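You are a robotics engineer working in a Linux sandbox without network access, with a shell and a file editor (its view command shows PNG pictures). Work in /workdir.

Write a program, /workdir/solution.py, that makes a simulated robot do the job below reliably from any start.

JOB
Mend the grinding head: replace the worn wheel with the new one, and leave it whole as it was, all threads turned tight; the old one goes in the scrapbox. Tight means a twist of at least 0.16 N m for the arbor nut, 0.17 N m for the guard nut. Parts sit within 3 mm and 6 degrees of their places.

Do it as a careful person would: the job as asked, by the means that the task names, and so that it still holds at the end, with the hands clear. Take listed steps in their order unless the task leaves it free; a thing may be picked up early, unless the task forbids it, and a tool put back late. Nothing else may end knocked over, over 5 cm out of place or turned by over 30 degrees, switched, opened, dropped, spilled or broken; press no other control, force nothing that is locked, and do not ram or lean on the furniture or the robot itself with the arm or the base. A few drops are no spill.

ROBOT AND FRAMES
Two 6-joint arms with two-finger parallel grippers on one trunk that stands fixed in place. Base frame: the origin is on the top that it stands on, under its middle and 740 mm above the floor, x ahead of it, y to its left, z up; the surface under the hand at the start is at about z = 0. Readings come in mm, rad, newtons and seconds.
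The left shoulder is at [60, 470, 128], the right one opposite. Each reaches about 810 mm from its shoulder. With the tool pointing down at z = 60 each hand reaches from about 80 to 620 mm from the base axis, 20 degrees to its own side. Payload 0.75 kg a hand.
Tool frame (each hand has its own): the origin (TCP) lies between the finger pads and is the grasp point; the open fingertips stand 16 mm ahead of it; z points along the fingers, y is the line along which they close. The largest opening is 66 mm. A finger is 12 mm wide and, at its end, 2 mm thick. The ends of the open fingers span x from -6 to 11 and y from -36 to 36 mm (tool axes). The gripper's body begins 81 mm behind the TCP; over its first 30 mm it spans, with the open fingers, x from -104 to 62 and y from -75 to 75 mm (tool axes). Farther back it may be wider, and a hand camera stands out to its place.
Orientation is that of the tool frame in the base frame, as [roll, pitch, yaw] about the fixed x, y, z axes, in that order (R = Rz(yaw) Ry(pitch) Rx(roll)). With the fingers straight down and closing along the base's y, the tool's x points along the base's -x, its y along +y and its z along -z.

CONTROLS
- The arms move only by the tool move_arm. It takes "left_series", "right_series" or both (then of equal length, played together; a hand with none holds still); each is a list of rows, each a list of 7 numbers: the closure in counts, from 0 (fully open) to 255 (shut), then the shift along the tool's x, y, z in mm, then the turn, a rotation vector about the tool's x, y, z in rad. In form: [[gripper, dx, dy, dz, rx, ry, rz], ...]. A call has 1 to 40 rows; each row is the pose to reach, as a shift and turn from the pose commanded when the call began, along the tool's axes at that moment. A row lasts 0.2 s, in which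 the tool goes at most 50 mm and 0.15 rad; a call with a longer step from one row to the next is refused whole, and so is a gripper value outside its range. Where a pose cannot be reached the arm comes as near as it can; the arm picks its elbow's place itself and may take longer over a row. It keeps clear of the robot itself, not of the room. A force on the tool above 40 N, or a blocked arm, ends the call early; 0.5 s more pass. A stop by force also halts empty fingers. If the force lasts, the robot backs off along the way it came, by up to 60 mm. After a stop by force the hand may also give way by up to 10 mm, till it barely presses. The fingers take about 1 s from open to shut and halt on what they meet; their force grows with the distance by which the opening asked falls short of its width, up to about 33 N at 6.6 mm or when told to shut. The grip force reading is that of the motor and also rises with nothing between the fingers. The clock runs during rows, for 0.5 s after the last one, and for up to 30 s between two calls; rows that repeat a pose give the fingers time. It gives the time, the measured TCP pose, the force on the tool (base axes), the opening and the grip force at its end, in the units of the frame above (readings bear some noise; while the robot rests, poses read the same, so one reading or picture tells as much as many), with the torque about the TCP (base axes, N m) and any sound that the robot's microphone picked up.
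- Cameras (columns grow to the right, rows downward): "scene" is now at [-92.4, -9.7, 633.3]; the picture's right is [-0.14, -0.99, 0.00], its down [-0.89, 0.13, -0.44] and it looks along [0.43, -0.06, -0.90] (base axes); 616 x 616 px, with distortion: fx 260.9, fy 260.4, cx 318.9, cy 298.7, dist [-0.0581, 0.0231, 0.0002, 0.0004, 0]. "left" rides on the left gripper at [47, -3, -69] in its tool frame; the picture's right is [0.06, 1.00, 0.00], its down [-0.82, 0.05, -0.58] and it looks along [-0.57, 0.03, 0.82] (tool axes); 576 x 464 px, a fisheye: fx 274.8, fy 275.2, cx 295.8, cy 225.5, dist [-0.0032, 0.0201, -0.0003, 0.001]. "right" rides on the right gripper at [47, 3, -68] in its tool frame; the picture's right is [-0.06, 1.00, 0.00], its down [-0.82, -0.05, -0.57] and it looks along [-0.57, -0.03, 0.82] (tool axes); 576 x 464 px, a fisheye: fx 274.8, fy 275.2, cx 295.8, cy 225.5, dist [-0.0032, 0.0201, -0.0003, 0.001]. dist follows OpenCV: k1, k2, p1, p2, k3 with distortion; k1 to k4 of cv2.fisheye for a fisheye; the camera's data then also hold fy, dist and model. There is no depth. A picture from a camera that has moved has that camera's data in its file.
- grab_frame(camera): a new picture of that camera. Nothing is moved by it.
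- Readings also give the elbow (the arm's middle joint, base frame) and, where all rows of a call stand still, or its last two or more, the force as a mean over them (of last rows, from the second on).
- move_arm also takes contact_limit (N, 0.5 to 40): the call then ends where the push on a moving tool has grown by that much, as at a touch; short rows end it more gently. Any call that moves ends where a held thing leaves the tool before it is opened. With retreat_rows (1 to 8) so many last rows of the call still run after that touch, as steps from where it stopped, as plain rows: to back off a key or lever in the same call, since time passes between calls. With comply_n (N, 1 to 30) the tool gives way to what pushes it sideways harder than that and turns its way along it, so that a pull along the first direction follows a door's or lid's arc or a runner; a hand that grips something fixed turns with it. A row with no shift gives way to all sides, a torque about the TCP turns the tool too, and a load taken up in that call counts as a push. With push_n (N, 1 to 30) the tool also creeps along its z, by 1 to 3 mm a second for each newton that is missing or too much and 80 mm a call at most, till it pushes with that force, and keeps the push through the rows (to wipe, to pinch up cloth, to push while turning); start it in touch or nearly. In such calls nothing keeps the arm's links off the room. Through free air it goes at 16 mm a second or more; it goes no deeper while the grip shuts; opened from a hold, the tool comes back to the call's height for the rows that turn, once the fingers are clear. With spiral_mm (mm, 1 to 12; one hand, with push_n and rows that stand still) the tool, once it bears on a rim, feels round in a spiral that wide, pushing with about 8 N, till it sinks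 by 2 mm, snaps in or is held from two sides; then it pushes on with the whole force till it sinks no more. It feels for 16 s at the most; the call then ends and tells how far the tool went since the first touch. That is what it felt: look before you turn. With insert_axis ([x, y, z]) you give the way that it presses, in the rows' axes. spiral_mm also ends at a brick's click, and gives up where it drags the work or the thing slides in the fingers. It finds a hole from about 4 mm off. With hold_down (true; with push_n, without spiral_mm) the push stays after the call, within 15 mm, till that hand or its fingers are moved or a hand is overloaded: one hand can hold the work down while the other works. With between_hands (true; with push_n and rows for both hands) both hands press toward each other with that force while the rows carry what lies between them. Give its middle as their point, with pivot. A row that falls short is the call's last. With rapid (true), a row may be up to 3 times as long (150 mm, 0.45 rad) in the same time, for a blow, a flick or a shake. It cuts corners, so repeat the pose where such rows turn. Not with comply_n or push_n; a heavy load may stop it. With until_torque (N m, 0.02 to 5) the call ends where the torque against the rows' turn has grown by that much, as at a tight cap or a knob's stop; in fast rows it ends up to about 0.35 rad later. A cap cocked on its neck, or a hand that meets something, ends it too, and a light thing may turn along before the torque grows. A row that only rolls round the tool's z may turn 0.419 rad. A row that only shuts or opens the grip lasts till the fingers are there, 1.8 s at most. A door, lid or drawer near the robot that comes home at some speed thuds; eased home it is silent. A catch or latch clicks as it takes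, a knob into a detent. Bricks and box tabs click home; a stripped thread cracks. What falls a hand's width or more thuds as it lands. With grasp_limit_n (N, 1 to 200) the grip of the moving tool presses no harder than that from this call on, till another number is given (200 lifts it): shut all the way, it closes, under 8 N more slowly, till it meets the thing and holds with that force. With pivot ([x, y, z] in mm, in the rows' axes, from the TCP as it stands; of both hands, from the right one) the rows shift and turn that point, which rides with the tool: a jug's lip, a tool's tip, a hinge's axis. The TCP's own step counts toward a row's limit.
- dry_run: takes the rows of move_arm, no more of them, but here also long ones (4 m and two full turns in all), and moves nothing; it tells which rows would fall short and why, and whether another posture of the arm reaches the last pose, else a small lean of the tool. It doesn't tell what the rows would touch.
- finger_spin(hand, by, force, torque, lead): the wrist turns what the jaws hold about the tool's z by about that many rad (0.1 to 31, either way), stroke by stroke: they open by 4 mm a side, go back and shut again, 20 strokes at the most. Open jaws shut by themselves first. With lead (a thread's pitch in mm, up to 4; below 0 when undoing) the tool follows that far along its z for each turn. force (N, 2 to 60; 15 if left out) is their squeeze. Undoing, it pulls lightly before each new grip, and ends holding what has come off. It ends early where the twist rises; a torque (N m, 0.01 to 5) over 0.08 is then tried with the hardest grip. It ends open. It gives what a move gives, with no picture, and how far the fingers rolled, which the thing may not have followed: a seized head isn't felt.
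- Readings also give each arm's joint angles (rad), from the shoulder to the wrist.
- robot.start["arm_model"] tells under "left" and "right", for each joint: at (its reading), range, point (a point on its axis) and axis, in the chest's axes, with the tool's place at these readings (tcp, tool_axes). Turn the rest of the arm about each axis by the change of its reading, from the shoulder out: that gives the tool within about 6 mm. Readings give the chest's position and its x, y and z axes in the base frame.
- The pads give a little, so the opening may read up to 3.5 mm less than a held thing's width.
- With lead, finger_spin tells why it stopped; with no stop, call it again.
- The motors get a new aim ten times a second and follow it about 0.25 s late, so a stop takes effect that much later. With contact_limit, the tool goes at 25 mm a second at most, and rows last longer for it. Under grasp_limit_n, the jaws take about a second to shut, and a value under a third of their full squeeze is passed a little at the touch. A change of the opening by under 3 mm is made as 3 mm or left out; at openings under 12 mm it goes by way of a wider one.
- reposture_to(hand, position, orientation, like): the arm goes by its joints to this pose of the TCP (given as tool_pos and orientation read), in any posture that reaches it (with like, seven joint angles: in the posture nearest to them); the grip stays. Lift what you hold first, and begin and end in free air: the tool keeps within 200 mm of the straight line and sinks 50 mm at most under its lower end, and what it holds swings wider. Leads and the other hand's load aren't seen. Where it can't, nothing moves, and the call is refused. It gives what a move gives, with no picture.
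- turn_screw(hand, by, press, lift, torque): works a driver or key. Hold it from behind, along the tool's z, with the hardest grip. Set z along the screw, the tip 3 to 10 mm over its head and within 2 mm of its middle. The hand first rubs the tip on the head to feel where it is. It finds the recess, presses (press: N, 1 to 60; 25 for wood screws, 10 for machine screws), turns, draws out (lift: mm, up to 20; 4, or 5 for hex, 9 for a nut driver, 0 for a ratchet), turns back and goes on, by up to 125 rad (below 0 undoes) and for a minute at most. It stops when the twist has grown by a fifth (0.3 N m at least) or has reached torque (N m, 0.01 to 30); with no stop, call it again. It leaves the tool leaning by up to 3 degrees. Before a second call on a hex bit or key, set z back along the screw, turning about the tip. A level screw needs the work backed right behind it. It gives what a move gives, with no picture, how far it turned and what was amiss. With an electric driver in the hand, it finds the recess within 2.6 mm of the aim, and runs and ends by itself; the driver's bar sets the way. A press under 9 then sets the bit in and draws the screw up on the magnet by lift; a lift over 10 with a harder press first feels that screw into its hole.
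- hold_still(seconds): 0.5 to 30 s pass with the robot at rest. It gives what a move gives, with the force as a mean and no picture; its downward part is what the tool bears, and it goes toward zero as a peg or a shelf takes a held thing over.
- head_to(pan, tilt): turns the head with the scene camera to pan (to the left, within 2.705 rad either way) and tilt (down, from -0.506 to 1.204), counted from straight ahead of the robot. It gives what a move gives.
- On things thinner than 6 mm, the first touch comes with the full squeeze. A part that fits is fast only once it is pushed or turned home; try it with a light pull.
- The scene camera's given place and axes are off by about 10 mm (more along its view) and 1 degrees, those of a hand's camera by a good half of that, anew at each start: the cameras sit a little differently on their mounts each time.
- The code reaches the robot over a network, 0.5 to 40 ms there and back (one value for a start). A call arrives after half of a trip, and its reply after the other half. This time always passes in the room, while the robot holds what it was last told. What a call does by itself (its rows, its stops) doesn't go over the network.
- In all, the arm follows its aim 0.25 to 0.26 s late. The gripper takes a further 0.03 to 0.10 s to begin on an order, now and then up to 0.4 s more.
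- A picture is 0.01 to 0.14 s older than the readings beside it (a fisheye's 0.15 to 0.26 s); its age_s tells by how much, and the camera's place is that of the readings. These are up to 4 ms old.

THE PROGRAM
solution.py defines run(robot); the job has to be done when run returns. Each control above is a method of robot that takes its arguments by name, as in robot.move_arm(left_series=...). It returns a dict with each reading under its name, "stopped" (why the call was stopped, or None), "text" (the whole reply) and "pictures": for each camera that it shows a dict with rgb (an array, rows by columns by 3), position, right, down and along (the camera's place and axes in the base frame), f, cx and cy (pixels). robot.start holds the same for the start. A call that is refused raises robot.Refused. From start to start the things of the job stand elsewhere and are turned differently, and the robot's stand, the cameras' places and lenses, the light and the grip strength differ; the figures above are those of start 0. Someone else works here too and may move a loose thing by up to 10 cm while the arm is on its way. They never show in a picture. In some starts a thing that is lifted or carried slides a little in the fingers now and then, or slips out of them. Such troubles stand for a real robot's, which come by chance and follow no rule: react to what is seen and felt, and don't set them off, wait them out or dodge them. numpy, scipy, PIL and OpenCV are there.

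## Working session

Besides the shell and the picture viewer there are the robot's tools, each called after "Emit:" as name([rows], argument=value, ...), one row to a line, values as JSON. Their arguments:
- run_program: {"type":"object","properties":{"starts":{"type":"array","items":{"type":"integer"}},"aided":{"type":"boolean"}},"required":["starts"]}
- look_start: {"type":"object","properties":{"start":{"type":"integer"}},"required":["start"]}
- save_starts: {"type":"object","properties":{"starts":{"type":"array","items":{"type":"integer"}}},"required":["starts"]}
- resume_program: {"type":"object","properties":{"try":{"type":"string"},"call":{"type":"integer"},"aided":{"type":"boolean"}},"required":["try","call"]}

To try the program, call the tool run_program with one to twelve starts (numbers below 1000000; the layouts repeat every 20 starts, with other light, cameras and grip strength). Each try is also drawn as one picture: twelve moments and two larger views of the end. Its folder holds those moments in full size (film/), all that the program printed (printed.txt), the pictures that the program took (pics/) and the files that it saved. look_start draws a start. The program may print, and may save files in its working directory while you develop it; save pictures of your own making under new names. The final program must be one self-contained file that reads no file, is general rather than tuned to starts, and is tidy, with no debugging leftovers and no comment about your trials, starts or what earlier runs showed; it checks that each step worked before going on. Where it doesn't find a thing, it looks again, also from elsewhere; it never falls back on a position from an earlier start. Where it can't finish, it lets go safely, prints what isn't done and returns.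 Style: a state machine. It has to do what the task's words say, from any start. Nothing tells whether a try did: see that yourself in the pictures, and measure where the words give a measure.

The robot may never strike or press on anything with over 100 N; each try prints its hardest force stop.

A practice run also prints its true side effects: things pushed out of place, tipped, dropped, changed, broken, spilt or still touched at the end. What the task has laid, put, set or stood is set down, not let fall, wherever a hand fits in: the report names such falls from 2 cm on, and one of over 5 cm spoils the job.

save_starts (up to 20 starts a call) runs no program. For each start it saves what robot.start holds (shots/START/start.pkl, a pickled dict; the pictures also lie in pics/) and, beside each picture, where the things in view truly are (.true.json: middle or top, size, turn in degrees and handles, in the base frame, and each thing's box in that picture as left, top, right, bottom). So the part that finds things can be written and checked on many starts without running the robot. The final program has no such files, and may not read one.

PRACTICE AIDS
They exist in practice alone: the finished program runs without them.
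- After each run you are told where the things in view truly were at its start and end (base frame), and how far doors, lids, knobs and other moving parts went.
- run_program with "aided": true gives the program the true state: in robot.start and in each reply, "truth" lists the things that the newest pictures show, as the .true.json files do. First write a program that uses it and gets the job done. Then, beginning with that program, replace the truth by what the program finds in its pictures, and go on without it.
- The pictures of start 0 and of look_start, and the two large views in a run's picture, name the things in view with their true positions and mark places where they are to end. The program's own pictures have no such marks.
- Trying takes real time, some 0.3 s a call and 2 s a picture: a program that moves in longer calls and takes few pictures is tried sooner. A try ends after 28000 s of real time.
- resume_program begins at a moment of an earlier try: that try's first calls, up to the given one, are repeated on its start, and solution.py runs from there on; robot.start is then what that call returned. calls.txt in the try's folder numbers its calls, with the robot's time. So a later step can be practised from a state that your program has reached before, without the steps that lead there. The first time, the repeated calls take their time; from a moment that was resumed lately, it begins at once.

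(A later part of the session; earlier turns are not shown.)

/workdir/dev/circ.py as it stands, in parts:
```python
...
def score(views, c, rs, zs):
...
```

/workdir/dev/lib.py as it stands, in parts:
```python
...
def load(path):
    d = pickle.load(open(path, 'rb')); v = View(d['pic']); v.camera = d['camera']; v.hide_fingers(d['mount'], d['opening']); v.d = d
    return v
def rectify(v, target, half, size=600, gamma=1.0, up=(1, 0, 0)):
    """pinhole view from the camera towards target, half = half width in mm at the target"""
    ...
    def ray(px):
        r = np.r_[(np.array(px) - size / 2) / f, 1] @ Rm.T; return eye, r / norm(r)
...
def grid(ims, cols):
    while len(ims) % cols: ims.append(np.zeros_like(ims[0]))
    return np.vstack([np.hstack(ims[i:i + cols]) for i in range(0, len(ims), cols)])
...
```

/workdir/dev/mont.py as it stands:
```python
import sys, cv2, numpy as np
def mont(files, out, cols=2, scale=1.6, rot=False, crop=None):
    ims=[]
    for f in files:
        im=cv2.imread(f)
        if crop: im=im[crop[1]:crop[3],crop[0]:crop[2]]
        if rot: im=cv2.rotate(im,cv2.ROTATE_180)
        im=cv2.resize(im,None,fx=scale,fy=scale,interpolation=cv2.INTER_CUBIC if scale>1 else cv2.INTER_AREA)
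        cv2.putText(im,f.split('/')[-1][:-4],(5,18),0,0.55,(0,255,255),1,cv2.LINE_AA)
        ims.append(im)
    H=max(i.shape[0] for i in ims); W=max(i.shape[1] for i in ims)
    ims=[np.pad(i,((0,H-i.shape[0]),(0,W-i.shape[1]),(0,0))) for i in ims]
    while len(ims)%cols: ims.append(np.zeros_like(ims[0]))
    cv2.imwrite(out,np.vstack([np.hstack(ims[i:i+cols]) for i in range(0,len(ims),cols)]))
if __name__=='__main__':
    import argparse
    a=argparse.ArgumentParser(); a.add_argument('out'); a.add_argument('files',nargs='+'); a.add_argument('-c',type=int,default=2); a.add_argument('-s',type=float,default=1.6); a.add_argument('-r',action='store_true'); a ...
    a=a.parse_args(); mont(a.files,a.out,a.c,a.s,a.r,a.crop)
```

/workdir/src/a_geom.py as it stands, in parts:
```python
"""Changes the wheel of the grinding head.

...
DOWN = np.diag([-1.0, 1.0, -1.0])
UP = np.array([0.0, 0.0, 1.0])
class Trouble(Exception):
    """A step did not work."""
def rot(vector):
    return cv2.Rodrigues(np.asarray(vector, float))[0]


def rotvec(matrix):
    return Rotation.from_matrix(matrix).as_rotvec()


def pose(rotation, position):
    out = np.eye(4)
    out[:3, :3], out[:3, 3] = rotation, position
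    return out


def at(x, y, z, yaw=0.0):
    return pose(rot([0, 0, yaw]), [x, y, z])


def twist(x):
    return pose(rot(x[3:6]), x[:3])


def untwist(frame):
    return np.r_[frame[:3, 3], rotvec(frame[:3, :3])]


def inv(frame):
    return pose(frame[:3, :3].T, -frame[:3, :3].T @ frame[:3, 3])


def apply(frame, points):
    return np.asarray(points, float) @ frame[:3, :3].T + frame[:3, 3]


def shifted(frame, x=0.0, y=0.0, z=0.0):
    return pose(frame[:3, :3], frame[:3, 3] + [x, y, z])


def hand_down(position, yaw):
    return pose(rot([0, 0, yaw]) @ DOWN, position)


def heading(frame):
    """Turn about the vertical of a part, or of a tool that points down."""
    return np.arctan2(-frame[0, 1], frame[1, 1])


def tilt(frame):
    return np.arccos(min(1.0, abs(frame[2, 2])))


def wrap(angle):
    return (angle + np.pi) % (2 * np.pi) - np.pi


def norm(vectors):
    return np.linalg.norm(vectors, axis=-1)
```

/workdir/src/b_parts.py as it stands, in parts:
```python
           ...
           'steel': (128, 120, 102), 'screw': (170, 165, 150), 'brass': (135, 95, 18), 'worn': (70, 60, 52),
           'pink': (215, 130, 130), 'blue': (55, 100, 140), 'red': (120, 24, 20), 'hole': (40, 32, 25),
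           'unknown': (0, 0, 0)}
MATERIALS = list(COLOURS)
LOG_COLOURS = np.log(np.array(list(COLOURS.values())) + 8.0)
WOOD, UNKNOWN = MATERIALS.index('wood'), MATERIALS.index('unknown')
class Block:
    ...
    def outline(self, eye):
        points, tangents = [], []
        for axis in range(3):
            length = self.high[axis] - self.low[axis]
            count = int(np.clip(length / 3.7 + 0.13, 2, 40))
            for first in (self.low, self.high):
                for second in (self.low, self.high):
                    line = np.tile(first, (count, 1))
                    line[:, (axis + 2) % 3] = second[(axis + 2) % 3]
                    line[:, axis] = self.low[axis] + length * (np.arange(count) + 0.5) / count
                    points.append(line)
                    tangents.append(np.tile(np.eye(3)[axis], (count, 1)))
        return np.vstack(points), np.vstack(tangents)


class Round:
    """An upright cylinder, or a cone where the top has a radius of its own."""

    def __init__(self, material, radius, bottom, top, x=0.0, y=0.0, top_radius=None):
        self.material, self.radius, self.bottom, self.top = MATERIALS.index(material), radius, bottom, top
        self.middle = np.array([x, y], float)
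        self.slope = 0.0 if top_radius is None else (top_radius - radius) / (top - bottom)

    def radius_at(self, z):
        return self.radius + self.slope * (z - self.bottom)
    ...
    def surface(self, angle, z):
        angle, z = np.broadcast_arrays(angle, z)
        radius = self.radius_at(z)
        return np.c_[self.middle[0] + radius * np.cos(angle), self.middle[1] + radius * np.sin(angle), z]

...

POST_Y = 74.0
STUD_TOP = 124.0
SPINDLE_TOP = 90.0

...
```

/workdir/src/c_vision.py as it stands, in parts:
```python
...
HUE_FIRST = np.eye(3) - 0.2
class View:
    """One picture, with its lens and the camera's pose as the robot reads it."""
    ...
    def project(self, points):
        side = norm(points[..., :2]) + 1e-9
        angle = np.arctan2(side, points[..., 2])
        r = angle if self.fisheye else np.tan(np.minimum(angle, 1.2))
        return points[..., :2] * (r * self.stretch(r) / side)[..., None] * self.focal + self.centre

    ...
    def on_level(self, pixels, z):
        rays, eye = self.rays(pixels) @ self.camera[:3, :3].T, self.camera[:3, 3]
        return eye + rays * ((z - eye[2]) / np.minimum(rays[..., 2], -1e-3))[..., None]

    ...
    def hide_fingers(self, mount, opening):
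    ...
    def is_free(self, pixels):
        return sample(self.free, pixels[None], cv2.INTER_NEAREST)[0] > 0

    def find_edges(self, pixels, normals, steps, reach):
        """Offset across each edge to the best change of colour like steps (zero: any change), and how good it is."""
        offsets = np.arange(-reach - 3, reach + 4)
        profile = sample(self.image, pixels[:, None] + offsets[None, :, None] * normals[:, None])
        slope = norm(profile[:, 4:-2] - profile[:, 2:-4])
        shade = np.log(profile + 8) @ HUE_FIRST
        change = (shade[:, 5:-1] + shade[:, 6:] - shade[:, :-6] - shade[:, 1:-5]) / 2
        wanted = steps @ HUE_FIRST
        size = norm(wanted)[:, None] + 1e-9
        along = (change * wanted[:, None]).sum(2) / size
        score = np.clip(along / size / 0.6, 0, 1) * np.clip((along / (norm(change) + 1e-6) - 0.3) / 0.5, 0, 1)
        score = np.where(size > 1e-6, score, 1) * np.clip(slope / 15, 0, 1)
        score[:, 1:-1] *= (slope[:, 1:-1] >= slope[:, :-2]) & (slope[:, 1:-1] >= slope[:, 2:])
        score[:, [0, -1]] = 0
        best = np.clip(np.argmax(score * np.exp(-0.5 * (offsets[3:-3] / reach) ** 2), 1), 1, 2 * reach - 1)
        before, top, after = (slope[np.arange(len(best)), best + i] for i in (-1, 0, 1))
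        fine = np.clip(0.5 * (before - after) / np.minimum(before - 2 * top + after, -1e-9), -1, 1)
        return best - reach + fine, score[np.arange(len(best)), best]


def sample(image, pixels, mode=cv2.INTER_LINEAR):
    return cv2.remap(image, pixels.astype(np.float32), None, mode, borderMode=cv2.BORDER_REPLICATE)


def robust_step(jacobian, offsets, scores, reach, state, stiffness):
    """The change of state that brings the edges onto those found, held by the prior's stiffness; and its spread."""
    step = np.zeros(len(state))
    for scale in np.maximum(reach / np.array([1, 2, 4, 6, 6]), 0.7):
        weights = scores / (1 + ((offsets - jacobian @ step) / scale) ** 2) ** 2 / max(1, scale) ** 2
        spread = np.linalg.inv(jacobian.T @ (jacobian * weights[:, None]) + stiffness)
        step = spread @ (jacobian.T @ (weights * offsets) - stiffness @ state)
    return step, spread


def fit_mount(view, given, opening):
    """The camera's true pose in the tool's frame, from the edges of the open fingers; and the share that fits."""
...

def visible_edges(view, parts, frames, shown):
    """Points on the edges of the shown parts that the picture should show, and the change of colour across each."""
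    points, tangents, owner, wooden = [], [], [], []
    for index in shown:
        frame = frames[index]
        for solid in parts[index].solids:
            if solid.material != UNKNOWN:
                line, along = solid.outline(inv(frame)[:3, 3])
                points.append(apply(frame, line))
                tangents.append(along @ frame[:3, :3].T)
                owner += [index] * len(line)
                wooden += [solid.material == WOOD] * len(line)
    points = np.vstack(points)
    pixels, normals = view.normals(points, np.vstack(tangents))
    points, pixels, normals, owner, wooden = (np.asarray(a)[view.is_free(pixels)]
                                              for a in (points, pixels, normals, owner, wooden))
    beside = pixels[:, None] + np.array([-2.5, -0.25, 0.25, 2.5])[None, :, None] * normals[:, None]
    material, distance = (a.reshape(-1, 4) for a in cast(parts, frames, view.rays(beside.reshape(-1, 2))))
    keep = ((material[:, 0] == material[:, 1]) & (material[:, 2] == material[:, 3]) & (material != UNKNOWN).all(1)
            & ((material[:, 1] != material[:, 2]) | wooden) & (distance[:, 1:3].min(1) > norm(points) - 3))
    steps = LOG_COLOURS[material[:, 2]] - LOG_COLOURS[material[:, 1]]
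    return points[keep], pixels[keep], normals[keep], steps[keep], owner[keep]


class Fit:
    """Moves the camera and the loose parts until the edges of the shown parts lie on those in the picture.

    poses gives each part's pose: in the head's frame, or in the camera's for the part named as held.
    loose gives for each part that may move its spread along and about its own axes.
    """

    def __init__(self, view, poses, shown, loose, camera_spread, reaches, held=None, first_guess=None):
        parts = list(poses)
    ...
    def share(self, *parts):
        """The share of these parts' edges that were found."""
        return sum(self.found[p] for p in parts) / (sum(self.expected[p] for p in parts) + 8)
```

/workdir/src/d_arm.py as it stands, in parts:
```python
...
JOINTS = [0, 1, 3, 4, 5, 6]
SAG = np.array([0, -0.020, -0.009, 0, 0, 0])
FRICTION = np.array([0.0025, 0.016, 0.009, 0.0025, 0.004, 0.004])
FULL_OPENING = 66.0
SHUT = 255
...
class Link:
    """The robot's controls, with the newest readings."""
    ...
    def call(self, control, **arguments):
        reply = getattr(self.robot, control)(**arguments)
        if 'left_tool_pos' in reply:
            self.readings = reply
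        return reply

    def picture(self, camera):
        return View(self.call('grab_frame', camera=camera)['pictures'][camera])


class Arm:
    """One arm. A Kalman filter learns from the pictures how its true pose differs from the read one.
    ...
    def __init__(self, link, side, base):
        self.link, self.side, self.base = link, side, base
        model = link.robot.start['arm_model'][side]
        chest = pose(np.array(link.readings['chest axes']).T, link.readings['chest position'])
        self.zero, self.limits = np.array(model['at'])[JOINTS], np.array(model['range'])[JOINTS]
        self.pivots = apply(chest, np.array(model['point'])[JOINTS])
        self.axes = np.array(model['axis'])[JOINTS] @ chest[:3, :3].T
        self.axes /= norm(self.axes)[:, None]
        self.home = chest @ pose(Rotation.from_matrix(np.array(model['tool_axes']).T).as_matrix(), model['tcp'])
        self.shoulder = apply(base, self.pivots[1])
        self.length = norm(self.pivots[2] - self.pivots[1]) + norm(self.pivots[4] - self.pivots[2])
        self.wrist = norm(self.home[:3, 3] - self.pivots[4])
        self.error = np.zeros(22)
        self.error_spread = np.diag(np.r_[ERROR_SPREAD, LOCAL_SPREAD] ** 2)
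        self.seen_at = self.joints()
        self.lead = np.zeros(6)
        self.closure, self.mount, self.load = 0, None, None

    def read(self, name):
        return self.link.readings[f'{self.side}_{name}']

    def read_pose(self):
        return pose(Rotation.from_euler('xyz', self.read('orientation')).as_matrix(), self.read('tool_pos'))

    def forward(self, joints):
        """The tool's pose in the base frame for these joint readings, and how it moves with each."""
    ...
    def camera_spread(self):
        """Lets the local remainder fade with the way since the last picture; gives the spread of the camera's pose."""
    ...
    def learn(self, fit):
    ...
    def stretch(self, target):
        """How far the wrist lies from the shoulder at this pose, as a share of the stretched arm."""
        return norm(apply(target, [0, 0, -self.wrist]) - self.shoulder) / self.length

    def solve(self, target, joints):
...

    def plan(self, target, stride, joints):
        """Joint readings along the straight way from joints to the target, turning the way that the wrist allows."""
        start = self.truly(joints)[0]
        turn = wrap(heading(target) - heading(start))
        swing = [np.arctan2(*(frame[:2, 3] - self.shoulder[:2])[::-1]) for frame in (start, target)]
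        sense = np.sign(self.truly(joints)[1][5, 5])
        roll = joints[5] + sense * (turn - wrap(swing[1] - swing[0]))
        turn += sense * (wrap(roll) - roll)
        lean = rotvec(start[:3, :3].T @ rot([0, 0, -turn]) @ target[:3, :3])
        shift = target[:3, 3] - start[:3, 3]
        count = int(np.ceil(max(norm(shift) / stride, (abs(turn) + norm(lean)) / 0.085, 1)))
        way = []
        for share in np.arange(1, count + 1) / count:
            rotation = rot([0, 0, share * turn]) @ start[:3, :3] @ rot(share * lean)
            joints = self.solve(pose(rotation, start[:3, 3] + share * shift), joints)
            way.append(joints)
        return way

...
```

View /workdir/view/m.png

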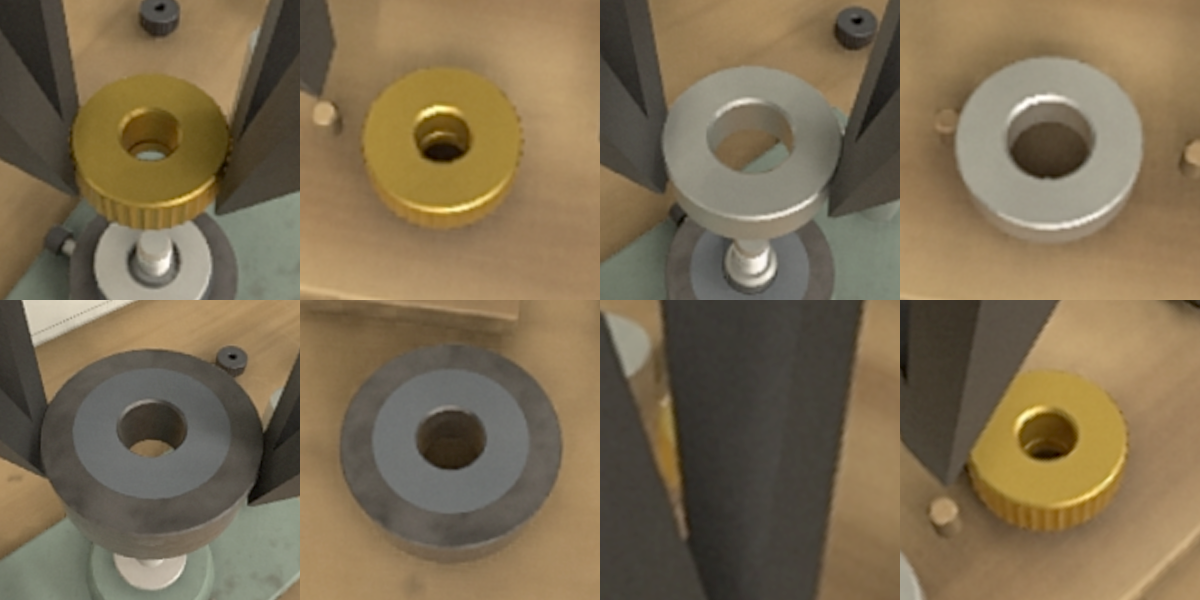

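```bash
cd /workdir && cat > dev/t1.py <<'EOF'
from circ import *
g = lambda r, *n: [f for k in n for f in glob.glob(f'runs/{r}/v{k:03d}_*.pkl')]
def pk(name, files, c, r0, r1, z0, z1, n=4):
    views = [load(f) for f in files]; rs = np.arange(r0, r1, 0.1); zs = np.arange(z0, z1, 0.25)
    S = score(views, c, rs, zs) + np.random.rand(len(zs), len(rs)) * 1e-6; m = (S == maximum_filter(S, (13, 15)))
    idx = sorted(zip(*np.nonzero(m)), key=lambda ij: -S[ij])[:n]
    print(name, ' '.join(f'(r{rs[j]:.1f} z{zs[i]:.1f} {S[i, j] * 100:.0f})' for i, j in idx))
pk('arbor', g('008_start0', 22, 23, 24), (0, 0), 12, 17, 78, 100)
pk('arbor', g('008_start0', 22, 23, 24), (0, 0), 4.5, 8, 85, 100)
nw = g('007_start0', 1, 2, 3) + g('009_start0', 36, 37, 38, 39, 43, 44, 45, 46, 50, 51, 52, 53, 49)
best = max(((score([load(f) for f in nw[::2]], (-122 + dx, -73 + dy), np.arange(18, 31, .5), np.arange(18, 22, 1.)).max(), dx, dy) for dx in (-1, 0, 1) for dy in (-1, 0, 1))); print(best)
pk('new', nw, (-122 + best[1], -73 + best[2]), 6, 32, -2, 24, 6)
v = load(g('009_start0', 42)[0]); im, proj, ray = rectify(v, [-28,304,16], 30, 300, 0.7, up=(0,0,1))
def lev(px, z, ray=ray):
    e, r = ray(px); return e + r * (z - e[2]) / r[2]
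print(lev((45,122), 18), lev((292,155), 18))
ims = []
for n, tgt, half in (('007_start0/v011_put', [-34,-268,18], 110), ('007_start0/v007_first', [-34,-268,18], 110), ('007_start0/v010_over', [-34,-268,18], 110), ('007_start0/v004_over', [-28,304,16], 60)):
    v = load(f'runs/{n}.pkl'); im, proj, ray = rectify(v, tgt, half, 300, 0.7, up=(0,0,1)); ims.append(im)
cv2.imwrite('view/m.png', grid(ims, 4))
EOF
python3 dev/t1.py; python3 - <<'EOF'
import json,glob
for s in range(20):
    d=json.load(open(glob.glob(f'/workdir/shots/{s}/pics/*scene*.true.json')[0]))['things']
    if s==0: print(d[-1], d[1])
    print(s, '; '.join(f"{t['name'][:11]} {[int(x) for x in t.get('centre', t.get('top'))[:2]]} {int(t.get('turn_deg', t.get('turn', 0)) or 0)}" for t in d if t['name'] in ('wheel guard','new wheel','wheel change leaflet') or (t['name']=='scrapbox' and 'centre' in t)))
EOF
```

```text
arbor (r15.1 z92.5 22) (r13.5 z78.0 12) (r12.0 z79.8 10) (r16.9 z78.0 9)
arbor (r5.5 z92.0 25) (r4.5 z91.0 25)
(np.float64(0.07278537857606784), 1, 1)
new (r27.9 z19.5 9) (r19.0 z21.0 8) (r8.4 z18.8 7) (r25.3 z13.5 6) (r7.0 z22.2 6) (r6.6 z20.2 6)
[-25.56 325.54  18.  ] [-26.25 276.15  18.  ]
{'name': 'wheel change leaflet', 'centre': [560.0, 46.0, 133.0], 'size': [420.0, 193.0, 265.0], 'yaw': -91.0, 'tilt': 0, 'foot_top_z': [0.0, 265.0], 'box': [183, 115, 341, 237]} {'name': 'new wheel', 'centre': [133.0, -8.0, 10.0], 'size': [56.0, 56.0, 19.0], 'yaw': 102.0, 'tilt': 0, 'foot_top_z': [0.0, 19.0], 'box': [293, 316, 315, 338]}
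0 wheel guard [255, 65] 0; new wheel [133, -8] 0; scrapbox [221, -203] 0; wheel chang [560, 46] 0
1 wheel guard [255, 65] 0; new wheel [145, -85] 0; scrapbox [181, -243] 0; wheel chang [567, -19] 0
2 wheel guard [255, 65] 0; new wheel [132, 61] 0; scrapbox [219, -191] 0; wheel chang [565, -38] 0
3 wheel guard [255, 65] 0; new wheel [233, -215] 0; scrapbox [390, -175] 0; wheel chang [593, -3] 0
4 wheel guard [255, 65] 0; new wheel [396, -104] 0; scrapbox [272, -162] 0; wheel chang [585, 1] 0
5 wheel guard [255, -35] 0; new wheel [164, -45] 0; scrapbox [192, -233] 0; wheel chang [601, -125] 0
6 wheel guard [255, 65] 0; new wheel [162, -31] 0; scrapbox [336, -143] 0; wheel chang [582, 39] 0
7 wheel guard [255, 65] 0; new wheel [351, -86] 0; scrapbox [199, -155] 0; wheel chang [537, -57] 0
8 wheel guard [255, 65] 0; new wheel [360, -25] 0; scrapbox [303, -166] 0; wheel chang [532, -47] 0
9 wheel guard [255, 65] 0; new wheel [304, -85] 0; scrapbox [136, -180] 0; wheel chang [567, -24] 0
10 wheel guard [255, 65] 0; new wheel [371, 97] 0; scrapbox [332, -147] 0; wheel chang [562, 85] 0
11 wheel guard [255, 15] 0; new wheel [257, -162] 0; wheel chang [504, -93] 0; scrapbox [258, -303] 0
12 wheel guard [255, 65] 0; new wheel [379, 134] 0; wheel chang [549, 111] 0; scrapbox [268, -215] 0
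13 wheel guard [255, 65] 0; new wheel [142, -56] 0; scrapbox [311, -250] 0; wheel chang [512, -27] 0
14 wheel guard [255, 65] 0; new wheel [113, -35] 0; scrapbox [192, -226] 0; wheel chang [594, -58] 0
15 wheel guard [205, 15] 0; new wheel [290, -139] 0; scrapbox [216, -280] 0; wheel chang [536, -67] 0
16 wheel guard [255, 65] 0; new wheel [372, 33] 0; scrapbox [144, -143] 0; wheel chang [540, 71] 0
17 wheel guard [255, 65] 0; new wheel [340, -1] 0; scrapbox [281, -230] 0; wheel chang [519, -51] 0
18 wheel guard [255, 15] 0; new wheel [139, -56] 0; scrapbox [299, -226] 0; wheel chang [576, -79] 0
19 wheel guard [255, 65] 0; new wheel [274, -120] 0; scrapbox [242, -263] 0; wheel chang [555, 65] 0
```

View /workdir/view/m.png

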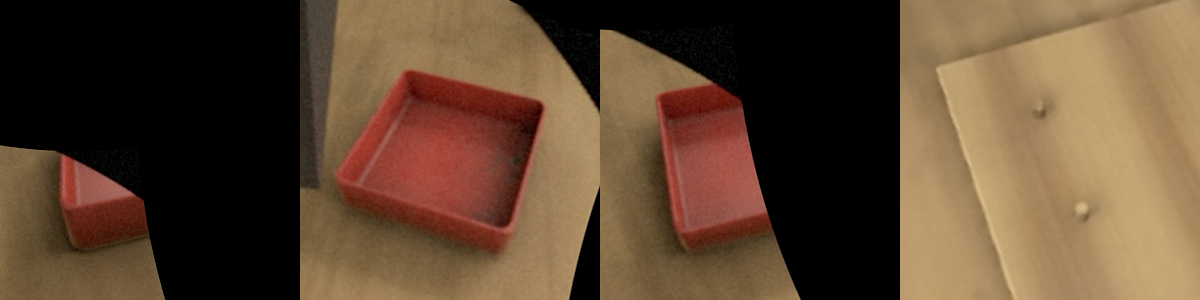

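```bash
cd /workdir && python3 - <<'EOF'
s = open('src/b_parts.py').read()
s = s.replace("""           'pink': (215, 130, 130), 'blue': (55, 100, 140), 'red': (120, 24, 20), 'hole': (40, 32, 25),
           'unknown': (0, 0, 0)}""", """           'faded': (62, 66, 70), 'pink': (215, 130, 130), 'blue': (55, 100, 140), 'red': (120, 24, 20),
           'hole': (40, 32, 25), 'paper': (215, 210, 195), 'unknown': (0, 0, 0)}""")
s = s.replace("""        return np.vstack(points), np.vstack(tangents)


class Round:""", """        return np.vstack(points), np.vstack(tangents)

    def cloud(self):
        ticks = [np.linspace(low, high, int((high - low) / 8) + 2) for low, high in zip(self.low, self.high)]
        points = np.stack(np.meshgrid(*ticks), -1).reshape(-1, 3)
        return points[((points == self.low) | (points == self.high)).any(1)]


class Round:""")
s = s.replace("""        self.slope = 0.0 if top_radius is None else (top_radius - radius) / (top - bottom)
""", """        self.slope = 0.0 if top_radius is None else (top_radius - radius) / (top - bottom)
        self.low, self.high = np.r_[self.middle - radius, bottom], np.r_[self.middle + radius, top]
""")
s = s[:s.index("\n\nPOST_Y = 74.0")] + '''
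    def cloud(self):
        angles, heights = np.meshgrid(np.linspace(0, 2 * np.pi, int(self.radius) + 5),
                                      np.linspace(self.bottom, self.top, int((self.top - self.bottom) / 8) + 2))
        return self.surface(angles.ravel(), heights.ravel())


POST_Y = 74.0
STUD_TOP = 127.0
SPINDLE_TOP = 90.0
PLATE_TOP = 13.7
BOARD_TOP = 10.0
REST_ON_BOARD = at(40, 0, BOARD_TOP)
GUARD_ON_REST = at(-1, 0, 64)
BOX_FLOOR = 4.0

HEAD = [Block('green', [-54.3, -99, 0], [54.3, 99, PLATE_TOP]), Round('green', 36, PLATE_TOP, 34, top_radius=32),
        Block('unknown', [-54.5, -48, 0], [-53.3, 48, 12.7]), Block('unknown', [30, -9, 15], [52, 9, 32]),
        Round('steel', 18, 39, 45), Round('steel', 8, 45, 72), Round('steel', 5, 72, SPINDLE_TOP),
        *[Round('screw', 4.5, PLATE_TOP, 15.4, x, y) for x in (-43.2, 43.2) for y in (-88.2, 88.2)],
        *[Round('steel', 8.9, PLATE_TOP, 105, 0, y) for y in (-POST_Y, POST_Y)],
        *[Round('unknown', 3, 105, STUD_TOP, 0, y) for y in (-POST_Y, POST_Y)]]
GUARD = [Block('orange', [-15.9, -90, 0], [15.9, 90, 5]), Round('orange', 41.8, -2.8, 0),
         Round('black', 6.7, 5, 16), Round('black', 12.7, 16, 28.7),
         Block('unknown', [0, -42, -60], [12, -38, -3]), Block('unknown', [0, 38, -60], [12, 42, -3]),
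         Block('unknown', [12, -40, -60], [30, -28, -3]), Block('unknown', [12, 28, -60], [30, 40, -3]),
         Block('unknown', [28, -30, -60], [42, 30, -3])]
GUARD_NUT = [Round('black', 8.3, 0, 5.9), Round('black', 12.2, 5.9, 16.3)]
ARBOR_NUT = [Round('brass', 10, 0, 7.5), Round('brass', 15, 7.5, 17.5)]
FLANGE = [Round('steel', 18, 0, 10)]
WORN_WHEEL = [Round('worn', 27.5, 0, 19.9), Round('faded', 19.5, 19.9, 19.95)]
NEW_WHEEL = [Round('pink', 28, 0, 19.5), Round('blue', 19.3, 19.5, 19.55), Round('hole', 8.5, 19.55, 19.6)]
SCRAPBOX = [Block('red', [-60, -60, 0], [60, 60, BOX_FLOOR]),
            *[Block('red', [x - 2, -60, 0], [x + 2, 60, 35]) for x in (-58, 58)],
            *[Block('red', [-60, y - 2, 0], [60, y + 2, 35]) for y in (-58, 58)]]
BOARD = [Block('wood', [-110, -115, 0], [110, 115, BOARD_TOP]),
         *[Round('unknown', 2.5, BOARD_TOP, 18, -76, y) for y in (26, 76)]]
REST = [Block('wood', [-26, -66, 0], [-19, 66, 20]), *[Block('wood', [-18, y - 8, 0], [18, y + 8, 64]) for y in (-58, 58)]]
LEAFLET = [Block('paper', [0, -210, 0], [1, 210, 297])]
LEAFLET_LEAN = twist([0, 0, 0, 0, 0.47, 0])
TRUNK = [Round('unknown', 40, 0, 400)]


class Part:
    """A thing with its shape and its pose: in the head's frame, or in the tool's frame of the arm that holds it."""

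    def __init__(self, name, solids, place=None):
        self.name, self.solids, self.pose, self.holder, self.seated = name, solids, place, None, False
        self.cloud = np.vstack([solid.cloud() for solid in solids])
        self.top = self.cloud[:, 2].max()
'''
open('src/b_parts.py', 'w').write(s)

s = open('src/c_vision.py').read()
s = s.replace("""        wanted = steps @ HUE_FIRST
        size = norm(wanted)[:, None] + 1e-9
        along = (change * wanted[:, None]).sum(2) / size
        score = np.clip(along / size / 0.6, 0, 1) * np.clip((along / (norm(change) + 1e-6) - 0.3) / 0.5, 0, 1)
        score = np.where(size > 1e-6, score, 1) * np.clip(slope / 15, 0, 1)
""", """        score = np.where(steps.any(1)[:, None], likeness(change, steps[:, None]), 1) * np.clip(slope / 15, 0, 1)
""")
s = s.replace("""def robust_step(""", '''def likeness(change, steps):
    """How well each change of shade agrees with the expected step of colour, from 0 to 1."""
    wanted = steps @ HUE_FIRST
    size = norm(wanted) + 1e-9
    along = (change * wanted).sum(-1) / size
    return np.clip(along / size / 0.6, 0, 1) * np.clip((along / (norm(change) + 1e-6) - 0.3) / 0.5, 0, 1)


def robust_step(''')
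s = s.replace("def visible_edges(view, parts, frames, shown):", "def visible_edges(view, parts, frames, shown, masked=True):")
s = s.replace("""    points, pixels, normals, owner, wooden = (np.asarray(a)[view.is_free(pixels)]
                                              for a in (points, pixels, normals, owner, wooden))""",
"""    inside = view.is_free(pixels) | (not masked)
    points, pixels, normals, owner, wooden = (np.asarray(a)[inside] for a in (points, pixels, normals, owner, wooden))""")
s = s.replace("""class Fit:""", '''def search(view, part, postures, middle, radius):
    """Poses, best first, at which the picture shows edges like the part's: its postures, shifted along the bench."""
    shade = (np.log(view.image + 8) @ HUE_FIRST).astype(np.float32)
    tile = np.mgrid[-24:24:2, -24:24:2].reshape(2, -1).T
    found = []
    for posture in postures:
        centre = apply(posture, part.cloud).mean(0)
        for corner in np.mgrid[24:shade.shape[1]:48, 24:shade.shape[0]:48].reshape(2, -1).T:
            spots = view.on_level(corner + tile, centre[2])
            spots = spots[norm(spots[:, :2] - middle[:2]) < radius]
            if len(spots) == 0:
                continue
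            place = shifted(posture, *spots.mean(0) - centre)
            edges = visible_edges(view, [part], [inv(view.camera) @ place], [0], masked=False)
            if len(edges[0]) < 8:
                continue
            points, _, normals, steps, _ = (a[::len(a) // 70 + 1] for a in edges)
            pixels = view.project(points + ((spots - spots.mean(0)) @ view.camera[:3, :3])[:, None])
            before, after = sample(shade, pixels - 2 * normals), sample(shade, pixels + 2 * normals)
            plain = np.clip(norm(after - before) / 0.15, 0, 1) * view.is_wood(before) * view.is_wood(after)
            free = sample(view.free, pixels, cv2.INTER_NEAREST)
            scores = (np.where(steps.any(1), likeness(after - before, steps), plain) * free).sum(1)
            scores = scores / (0.7 * free.sum(1) + 0.3 * len(points))
            found.append((scores.max(), shifted(posture, *spots[scores.argmax()] - centre)))
    return [place for score, place in sorted(found, key=lambda item: -item[0]) if score > 0.2]


class Fit:''')
s = s.replace("""    def find_edges(""", '''    def is_wood(self, shade):
        """Whether these shades have the hue of the bench."""
        hue = shade - LOG_COLOURS[WOOD]
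        return norm(hue - hue.mean(-1, keepdims=True)) < 0.3

    def find_edges(''')
open('src/c_vision.py', 'w').write(s)
EOF
cat > dev/t2.py <<'EOF'
from lib import *
import json, time
def turns(z, yaws, lean=np.eye(4)): return [at(0, 0, z, y) @ lean for y in yaws]
def one(st):
    s = pickle.load(open(f'shots/{st}/start.pkl', 'rb')); v = View(s['pictures']['scene'])
    T = {t['name']: t for t in json.load(open(glob.glob(f'shots/{st}/pics/*scene*.true.json')[0]))['things'] if 'centre' in t}
    out = f'{st} '; t0 = time.time(); mid = np.array([300., 0]); off = None; im = np.clip(v.image, 0, 255).astype(np.uint8)[..., ::-1].copy()
    for name, solids, post, tn in (('guard', GUARD, turns(105, np.arange(-.45, .46, .15)), 'wheel guard'), ('new', NEW_WHEEL, turns(0, [0]), 'new wheel'), ('box', SCRAPBOX, turns(0, np.arange(9) * np.pi / 18), 'scrapbox'),
                                   ('board', BOARD, turns(0, np.arange(-.3, .31, .06)), 'guard board'), ('leaf', LEAFLET, turns(0, np.arange(-.5, .51, .05), LEAFLET_LEAN), 'wheel change leaflet')):
        p = Part(name, solids); c = search(v, p, post, mid, 480)
        fits = [Fit(v, {p: q}, [p], {p: [8, 8, .1, .001, .001, .1]}, np.diag([5, 5, 5, .01, .01, .01]) ** 2, (4, 3, 3)) for q in c[:6]]
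        k = int(np.argmax([f.share(p) for f in fits])); f = fits[k]; P = v.camera @ inv(f.camera) @ f.poses[p]
        e = P[:2, 3] - T[tn]['centre'][:2]
        if off is None: off = e; e = e * 2
        out += f'| {name} k{k} {f.share(p):.2f} {np.round(e - off)} {np.degrees(heading(P)):.0f} '
        for px in f.marks[0]: cv2.circle(im, tuple(int(c) for c in px), 0, (0, 255, 0), -1)
    cv2.imwrite(f'view/s{st}.png', im)
    return out + f'{time.time() - t0:.1f}s'
if __name__ == '__main__':
    from multiprocessing import Pool
    for o in Pool(4).imap(one, range(20)): print(o)
EOF
nproc; python3 dev/t2.py
```

```text
2
0 | guard k2 0.80 [ 2. -0.] -1 | new k0 0.83 [1. 3.] -0 | box k2 0.59 [13.  6.] -11 | board k2 0.85 [5. 6.] 0 | leaf k0 0.48 [-93.   4.] -1 50.6s
1 | guard k0 0.75 [-9. 12.] 0 | new k1 0.79 [5. 6.] 0 | box k0 0.48 [16. 12.] 13 | board k1 0.72 [-11.  -4.] 1 | leaf k1 0.48 [-94.   0.] 1 76.2s
2 | guard k0 0.81 [-6. -7.] -1 | new k0 0.84 [2. 3.] -0 | box k0 0.67 [-5.  3.] 29 | board k0 0.81 [-13.  -1.] 0 | leaf k2 0.55 [-95.   3.] 1 58.6s
3 | guard k0 0.82 [23. -7.] 0 | new k0 0.91 [ 3. -4.] 0 | box k1 0.65 [29. -4.] 3 | board k0 0.75 [-1.  3.] 0 | leaf k3 0.48 [-73.   8.] -1 86.1s
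4 | guard k1 0.81 [-3. -4.] 1 | new k0 0.91 [ 7. -0.] 0 | box k1 0.88 [ 9. -1.] 84 | board k1 0.81 [-6.  1.] 2 | leaf k1 0.52 [-87.   6.] 1 71.6s
5 | guard k1 0.79 [-12. -11.] 0 | new k0 0.89 [ 2. -1.] 0 | box k0 0.63 [3. 7.] 71 | board k0 0.81 [-15.  -5.] -0 | leaf k2 0.57 [-99. -12.] 8 59.9s
6 | guard k1 0.82 [6. 5.] -1 | new k0 0.85 [2. 1.] 0 | box k0 0.64 [ 8. -3.] 52 | board k1 0.91 [8. 6.] -0 | leaf k2 0.45 [-90.  15.] -9 51.5s
7 | guard k0 0.82 [-7. -9.] -0 | new k0 0.88 [-1. -3.] -0 | box k3 0.68 [ 2. -2.] 54 | board k2 0.76 [3. 2.] -0 | leaf k2 0.66 [-103.  -16.] 8 76.6s
8 | guard k0 0.75 [-14.   5.] -0 | new k0 0.85 [-4.  3.] -0 | box k0 0.51 [ 5. -5.] 48 | board k0 0.84 [ 3. -3.] -0 | leaf k5 0.52 [-91.  16.] -9 68.8s
9 | guard k1 0.81 [ 3. 10.] -1 | new k0 0.92 [ 5. -4.] -0 | box k0 0.83 [ 8. -7.] 16 | board k2 0.84 [10.  6.] -0 | leaf k1 0.53 [-70.  -3.] -10 63.2s
10 | guard k0 0.80 [-2.  7.] 1 | new k0 0.78 [-0.  2.] -0 | box k0 0.95 [14. -4.] 22 | board k0 0.78 [-1.  4.] 1 | leaf k3 0.55 [-99.  -6.] 4 60.4s
11 | guard k2 0.79 [ 2. 21.] 0 | new k0 0.89 [ 5. -0.] 0 | box k2 0.77 [15. -6.] 16 | board k2 0.92 [0. 6.] 1 | leaf k3 0.56 [-91.  28.] -14 62.8s
12 | guard k0 0.82 [ 6. 14.] 1 | new k0 0.85 [8. 6.] 0 | box k0 0.61 [25. -8.] 66 | board k4 0.83 [2. 7.] 2 | leaf k5 0.61 [-100.   -3.] 3 69.6s
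13 | guard k2 0.83 [-10.  -4.] -0 | new k0 0.85 [0. 1.] -0 | box k1 0.75 [ 4. -4.] 29 | board k0 0.78 [-13.  -4.] -0 | leaf k4 0.62 [-97.  -2.] 1 58.3s
14 | guard k2 0.82 [2. 1.] 0 | new k0 0.81 [3. 0.] -0 | box k0 0.44 [ 8. -5.] 23 | board k0 0.71 [-15.  -4.] 1 | leaf k1 0.66 [-95.   2.] 2 74.1s
15 | guard k0 0.80 [-13.   2.] -1 | new k0 0.91 [-2. -2.] -0 | box k0 0.94 [-0. -7.] 20 | board k1 0.80 [5. 2.] -1 | leaf k4 0.58 [-102.  -16.] 8 72.2s
16 | guard k1 0.76 [13.  3.] -0 | new k0 0.87 [ 9. -3.] -0 | box k0 0.95 [-4. -7.] 52 | board k2 0.85 [4. 5.] 0 | leaf k1 0.51 [-70.  13.] -0 54.8s
17 | guard k0 0.82 [-19.  10.] 1 | new k0 0.64 [-0.  2.] -0 | box k0 0.45 [21. -4.] 1 | board k0 0.78 [-3.  6.] 0 | leaf k5 0.70 [-97. -12.] 12 63.6s
18 | guard k2 0.78 [19. -6.] -0 | new k0 0.85 [-1.  0.] -0 | box k0 0.95 [ 5. -4.] 65 | board k0 0.83 [7. 6.] -0 | leaf k1 0.50 [-97.  -2.] -2 60.0s
19 | guard k0 0.80 [-1. 10.] 1 | new k0 0.89 [5. 2.] -0 | box k2 0.59 [13. -0.] 60 | board k0 0.77 [-5.  3.] 1 | leaf k1 0.58 [-99.  15.] -6 37.9s
```

```bash
cd /workdir && python3 dev/mont.py view/m.png view/s3.png view/s12.png -c 1 -s 2.2 --crop 100 80 540 350
```

```text
(no output)
```

View /workdir/view/m.png

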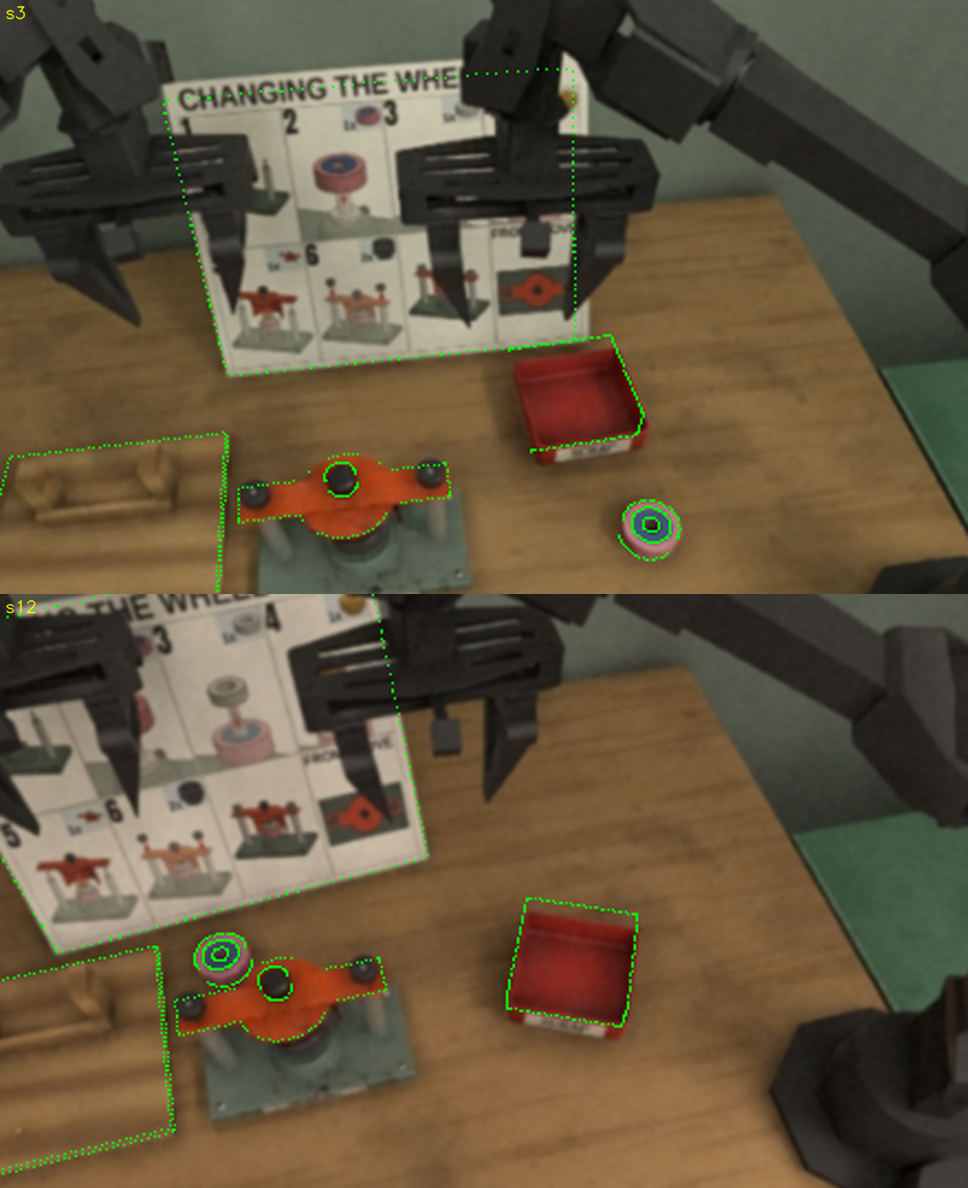

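```bash
cd /workdir && python3 - <<'EOF'
s = open('src/b_parts.py').read()
s = s.replace("""            *[Block('red', [-60, y - 2, 0], [60, y + 2, 35]) for y in (-58, 58)]]""",
"""            *[Block('red', [-60, y - 2, 0], [60, y + 2, 35]) for y in (-58, 58)],
            *[Block('unknown', [x - 0.2, -45, 0], [x + 0.2, 45, 30]) for x in (-60.2, 60.2)],
            *[Block('unknown', [-45, y - 0.2, 0], [45, y + 0.2, 30]) for y in (-60.2, 60.2)]]""")
s += '''

class Piece(Part):
    """A part that the hands take.

    level: its height on the head. pin: the top of the pin that it slides over. width: what the fingers close on.
    grip: the height of the grasp point over its origin. pitch: that of its thread, if it has one.
    """

    def __init__(self, name, solids, y, level, pin, width, grip, pitch=0.0):
        super().__init__(name, solids, at(0, y, level))
        self.seat, self.pin, self.width, self.grip, self.pitch = self.pose, pin, width, grip, pitch
        self.seated, self.round = True, solids is not GUARD

    def over_seat(self):
        return shifted(self.seat, z=self.pin + 4 - self.seat[2, 3])
'''
open('src/b_parts.py', 'w').write(s)
s = open('src/c_vision.py').read()
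s = s.replace("(distance[:, 1:3].min(1) > norm(points) - 3))", "(distance[:, 1:3].min(1) > 0.975 * norm(points) - 1))")
s = s.replace("tile = np.mgrid[-24:24:2, -24:24:2].reshape(2, -1).T", "tile = np.mgrid[-30:30:2.5, -30:30:2.5].reshape(2, -1).T")
s = s.replace("np.mgrid[24:shade.shape[1]:48, 24:shade.shape[0]:48]", "np.mgrid[30:shade.shape[1]:60, 30:shade.shape[0]:60]")
s = s.replace("a[::len(a) // 70 + 1]", "a[::len(a) // 60 + 1]")
s = s.replace("""            pixels = view.project(points + ((spots - spots.mean(0)) @ view.camera[:3, :3])[:, None])
""", """            pixels = view.project(np.float32(points + ((spots - spots.mean(0)) @ view.camera[:3, :3])[:, None]))
""")
open('src/c_vision.py', 'w').write(s)

s = open('src/a_geom.py').read()
s = s.replace("""    return np.linalg.norm(vectors, axis=-1)
""", """    return np.sqrt(np.einsum('...i,...i', vectors, vectors))


def difference(target, frame):
    return np.r_[target[:3, 3] - frame[:3, 3], rotvec(target[:3, :3] @ frame[:3, :3].T)]


def apart(one, other):
    \"\"\"Distance along the bench.\"\"\"
    return norm(one[:2, 3] - other[:2, 3])
""")
s = s.replace("""def twist(x):
""", """def spun(frame, angle):
    return pose(rot([0, 0, angle]) @ frame[:3, :3], frame[:3, 3])


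def twist(x):
""")
open('src/a_geom.py', 'w').write(s)

s = open('src/d_arm.py').read()
s = s.replace("""SAG = np.array([0, -0.020, -0.009, 0, 0, 0])
FRICTION = np.array([0.0025, 0.016, 0.009, 0.0025, 0.004, 0.004])
""", """SAG = np.array([[0, 0, -0.008, 0, 0, 0], [0, -4.7e-5, 0, 0, 0, 0]])
FRICTION = np.array([[0.0017, 0.0052, 0.0065, 0.0015, 0.003, 0.0028], [0, 3.1e-5, 0, 0, 0, 0]])
WRIST_RANGE = 2.75
TOUCH = 5.0
""")
s = s.replace("""        self.lead = np.zeros(6)
        self.closure, self.mount, self.load = 0, None, None
""", """        self.lead, self.push = np.zeros(6), np.zeros(6)
        self.closure, self.mount, self.load, self.corrected = 0, None, None, False
""")
s = s.replace("self.wrist = norm(", "self.hand = norm(").replace("[0, 0, -self.wrist]", "[0, 0, -self.hand]")
s = s[:s.index("    def plan(self")] + '''    def bearing(self, frame):
        return np.arctan2(*(frame[:2, 3] - self.shoulder[:2])[::-1])

    def wrist(self, frame):
        """The roll of the wrist that this pose takes."""
        return wrap(self.bearing(frame) - heading(frame))

    def line(self, start, target, stride):
        """Poses along the straight way, turning the way that the wrist allows."""
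        turn = wrap(self.bearing(target) - self.bearing(start)) - self.wrist(target) + self.wrist(start)
        lean = rotvec(spun(start, turn)[:3, :3].T @ target[:3, :3])
        shift = target[:3, 3] - start[:3, 3]
        count = int(np.ceil(max(norm(shift) / stride, (abs(turn) + norm(lean)) / 0.11, 1)))
        return [pose(spun(start, share * turn)[:3, :3] @ rot(share * lean), start[:3, 3] + share * shift)
                for share in np.arange(1, count + 1) / count]

    def dead_band(self, joints):
        """Middle and half width of the band in which a joint does not follow its aim; both grow with the reach."""
        lever = np.array([1, abs(self.forward(joints)[1][2, 1])])
        return lever @ SAG, lever @ FRICTION

    def send(self, rows, **options):
        """Plays the rows. Gives whether a limit among the options ended them; any other stop is a trouble."""
        stopped = self.link.call('move_arm', **{f'{self.side}_series': rows}, **options)['stopped']
        if stopped:
            self.lead, self.push = -self.dead_band(self.joints())[0], np.zeros(6)
            if 'left the tool' in stopped and self.load:
                self.load.holder, self.load.pose, self.load.lost = None, self.pose() @ self.load.pose, True
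                self.load = None
                raise Trouble(f'the {self.side} hand lost what it held')
            if not (options and 'torque' in stopped):
                raise Trouble(f'the {self.side} arm was stopped: {stopped}')
        return bool(stopped)

    def move(self, *targets, stride=22.0, pressing=False):
        """Goes through the targets in straight lines. Each joint's aim leads by its friction, so that it keeps to the way.

        A pressing move keeps up the push that the last one left; any other lets it off.
        """
        joints = self.joints()
        aim = self.forward(joints + self.dead_band(joints)[0] + self.lead + self.push)[0]
        lead, push, aims = self.lead, self.push * pressing, []
        for start, target in zip((self.pose(), *targets), targets):
            for frame in self.line(start, target, stride):
                last, joints = joints, self.solve(frame, joints)
                sag, friction = self.dead_band(joints)
                lead = np.clip(lead + 10 * (joints - last), -friction, friction)
                aims.append(self.forward(joints + sag + lead + push)[0])
            aims.append(aims[-1])
        for first in range(0, len(aims), 40):
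            chunk = aims[first:first + 40]
            self.send([[self.closure, *untwist(inv(aim) @ frame).tolist()] for frame in chunk])
            aim = chunk[-1]
        ahead = joints + lead + push - self.joints()
        self.lead = np.clip(ahead, -friction, friction)
        self.push = (ahead - self.lead) * pressing

    def settle(self, target, within=0.6, tries=6):
        """Corrects the pose until the tool is at the target."""
        for _ in range(tries):
            miss = difference(target, self.pose())
            if max(norm(miss[:2]), 0.6 * abs(miss[2]), 60 * norm(miss[3:])) < within:
                return
            self.move(target, stride=7.0)

    def lift(self, height):
        self.move(shifted(self.pose(), z=height), stride=6.0)

    def lower(self, target, guided=-np.inf):
        """Steps down until the hand bears on something, then eases off. Gives how far over the target that is.

        Below the height guided the hand goes where the pin leads it.
        """
        unloaded = None
        for _ in range(60):
            now = self.pose()
            over = now[2, 3] - target[2, 3]
            if over < -6:
                break
            step = shifted(target, z=over - (3.0 if over > 4.5 else 1.5))
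            if now[2, 3] < guided:
                step[:2, 3] = now[:2, 3]
            self.move(step, pressing=True)
            force = self.read('contact_force')[2]
            unloaded = min(force, 2.0) if unloaded is None else unloaded
            if force > unloaded + TOUCH:
                break
        self.move(self.pose())
        return self.pose()[2, 3] - target[2, 3]

    def aim_fingers(self, opening):
        self.closure = SHUT if opening is None else max(0, int(round(SHUT * (1 - opening / FULL_OPENING))))

    def grip(self, opening=None):
        """Opens the fingers to that width, or shuts them; gives the width that they end at."""
        self.aim_fingers(opening)
        self.send([[self.closure, 0, 0, 0, 0, 0, 0]] * 3)
        return self.read('opening')

    def roll(self, angle, sink=0.0, step=0.41, **options):
        """Turns the tool about its own axis while it sinks along it; a positive angle tightens a thread."""
        count = int(np.ceil(abs(angle) / step))
        shares = [*np.linspace(0, 1, max(count, 1) + 1), 1]
        return self.send([[self.closure, 0, 0, sink * share, 0, 0, angle * share] for share in shares], **options)
'''
open('src/d_arm.py', 'w').write(s)
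s = open('src/b_parts.py').read()
s = s.replace("        self.name, self.solids, self.pose, self.holder, self.seated = name, solids, place, None, False\n", "        self.name, self.solids, self.pose = name, solids, place\n        self.holder, self.seated, self.lost = None, False, False\n")
open('src/b_parts.py', 'w').write(s)
EOF
cat > src/e_cell.py <<'EOF'


# ---------------------------------------------------------------- the bench

ON_BENCH = [6, 6, 0.3, 0.003, 0.003, 0.08]
ON_PIN = [0.7, 0.7, 4, 0.02, 0.02, 0.02]
IN_HAND = [3, 0.5, 3, 0.02, 0.08, 0.05]
SCENE_SPREAD = np.diag([8, 8, 12, 0.02, 0.02, 0.02]) ** 2
SEEN = 0.42
REACH = 0.991
HAND_BOXES = np.array([[[30, -18, -81], [70, 18, -52]], [[-104, -75, -111], [62, 75, -81]],
                       [[-110, -80, -260], [85, 80, -111]]], float)
FINGER_BOXES = np.array([[[-10, 0, -5], [13, 10, 16]], [[-19, 0, -30], [18, 22, -5]], [[-27, 0, -81], [26, 30, -30]]], float)
FINGERTIP = 16.0


def turns(level, yaws, lean=np.eye(4)):
    return [at(0, 0, level, yaw) @ lean for yaw in yaws]


def gap(points, boxes):
    """How far the nearest point lies outside the boxes."""
    return np.maximum(boxes[:, None, 0] - points, points - boxes[:, None, 1]).max(2).min(initial=100)


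class Cell:
    """The bench as the program knows it: what stands where, how to see it, and how to get about."""

    def __init__(self, robot):
        self.link = Link(robot)
        self.head = Part('grinding head', HEAD, np.eye(4))
        self.left_nut = Piece('left guard nut', GUARD_NUT, POST_Y, 110, STUD_TOP, 24.4, 18, pitch=1.0)
        self.right_nut = Piece('right guard nut', GUARD_NUT, -POST_Y, 110, STUD_TOP, 24.4, 18, pitch=1.0)
        self.guard = Piece('guard', GUARD, 0, 105, STUD_TOP, 25.4, 24)
        self.arbor_nut = Piece('arbor nut', ARBOR_NUT, 0, 75, SPINDLE_TOP, 30, 18, pitch=1.5)
        self.flange = Piece('flange', FLANGE, 0, 65, SPINDLE_TOP, 36, 17.8)
        self.worn_wheel = Piece('worn wheel', WORN_WHEEL, 0, 45, SPINDLE_TOP, 55, 19)
        self.new_wheel = Piece('new wheel', NEW_WHEEL, 0, 45, SPINDLE_TOP, 56, 19)
        self.box, self.board, self.rest = Part('scrapbox', SCRAPBOX), Part('board', BOARD), Part('guard rest', REST)
        self.leaflet, self.trunk = Part('leaflet', LEAFLET), Part('trunk', TRUNK)
        self.head.seated, self.new_wheel.seated, self.new_wheel.pose = True, False, None
        self.parts = [self.head, self.left_nut, self.right_nut, self.guard, self.arbor_nut, self.flange,
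                      self.worn_wheel, self.new_wheel, self.box, self.board, self.rest, self.leaflet, self.trunk]
        self.base = np.eye(4)
        self.arms = [Arm(self.link, side, self.base) for side in ('left', 'right')]

    def standing(self):
        return [part for part in self.parts if part.pose is not None and not part.holder and not part.lost]

    # ------------------------------------------------------------ seeing

    def survey(self):
        """Calibrates the hand cameras, and finds the head and what stands around it."""
        for arm in self.arms:
            home = self.home(arm)
            arm.move(shifted(home, z=arm.pose()[2, 3] - home[2, 3]), home)
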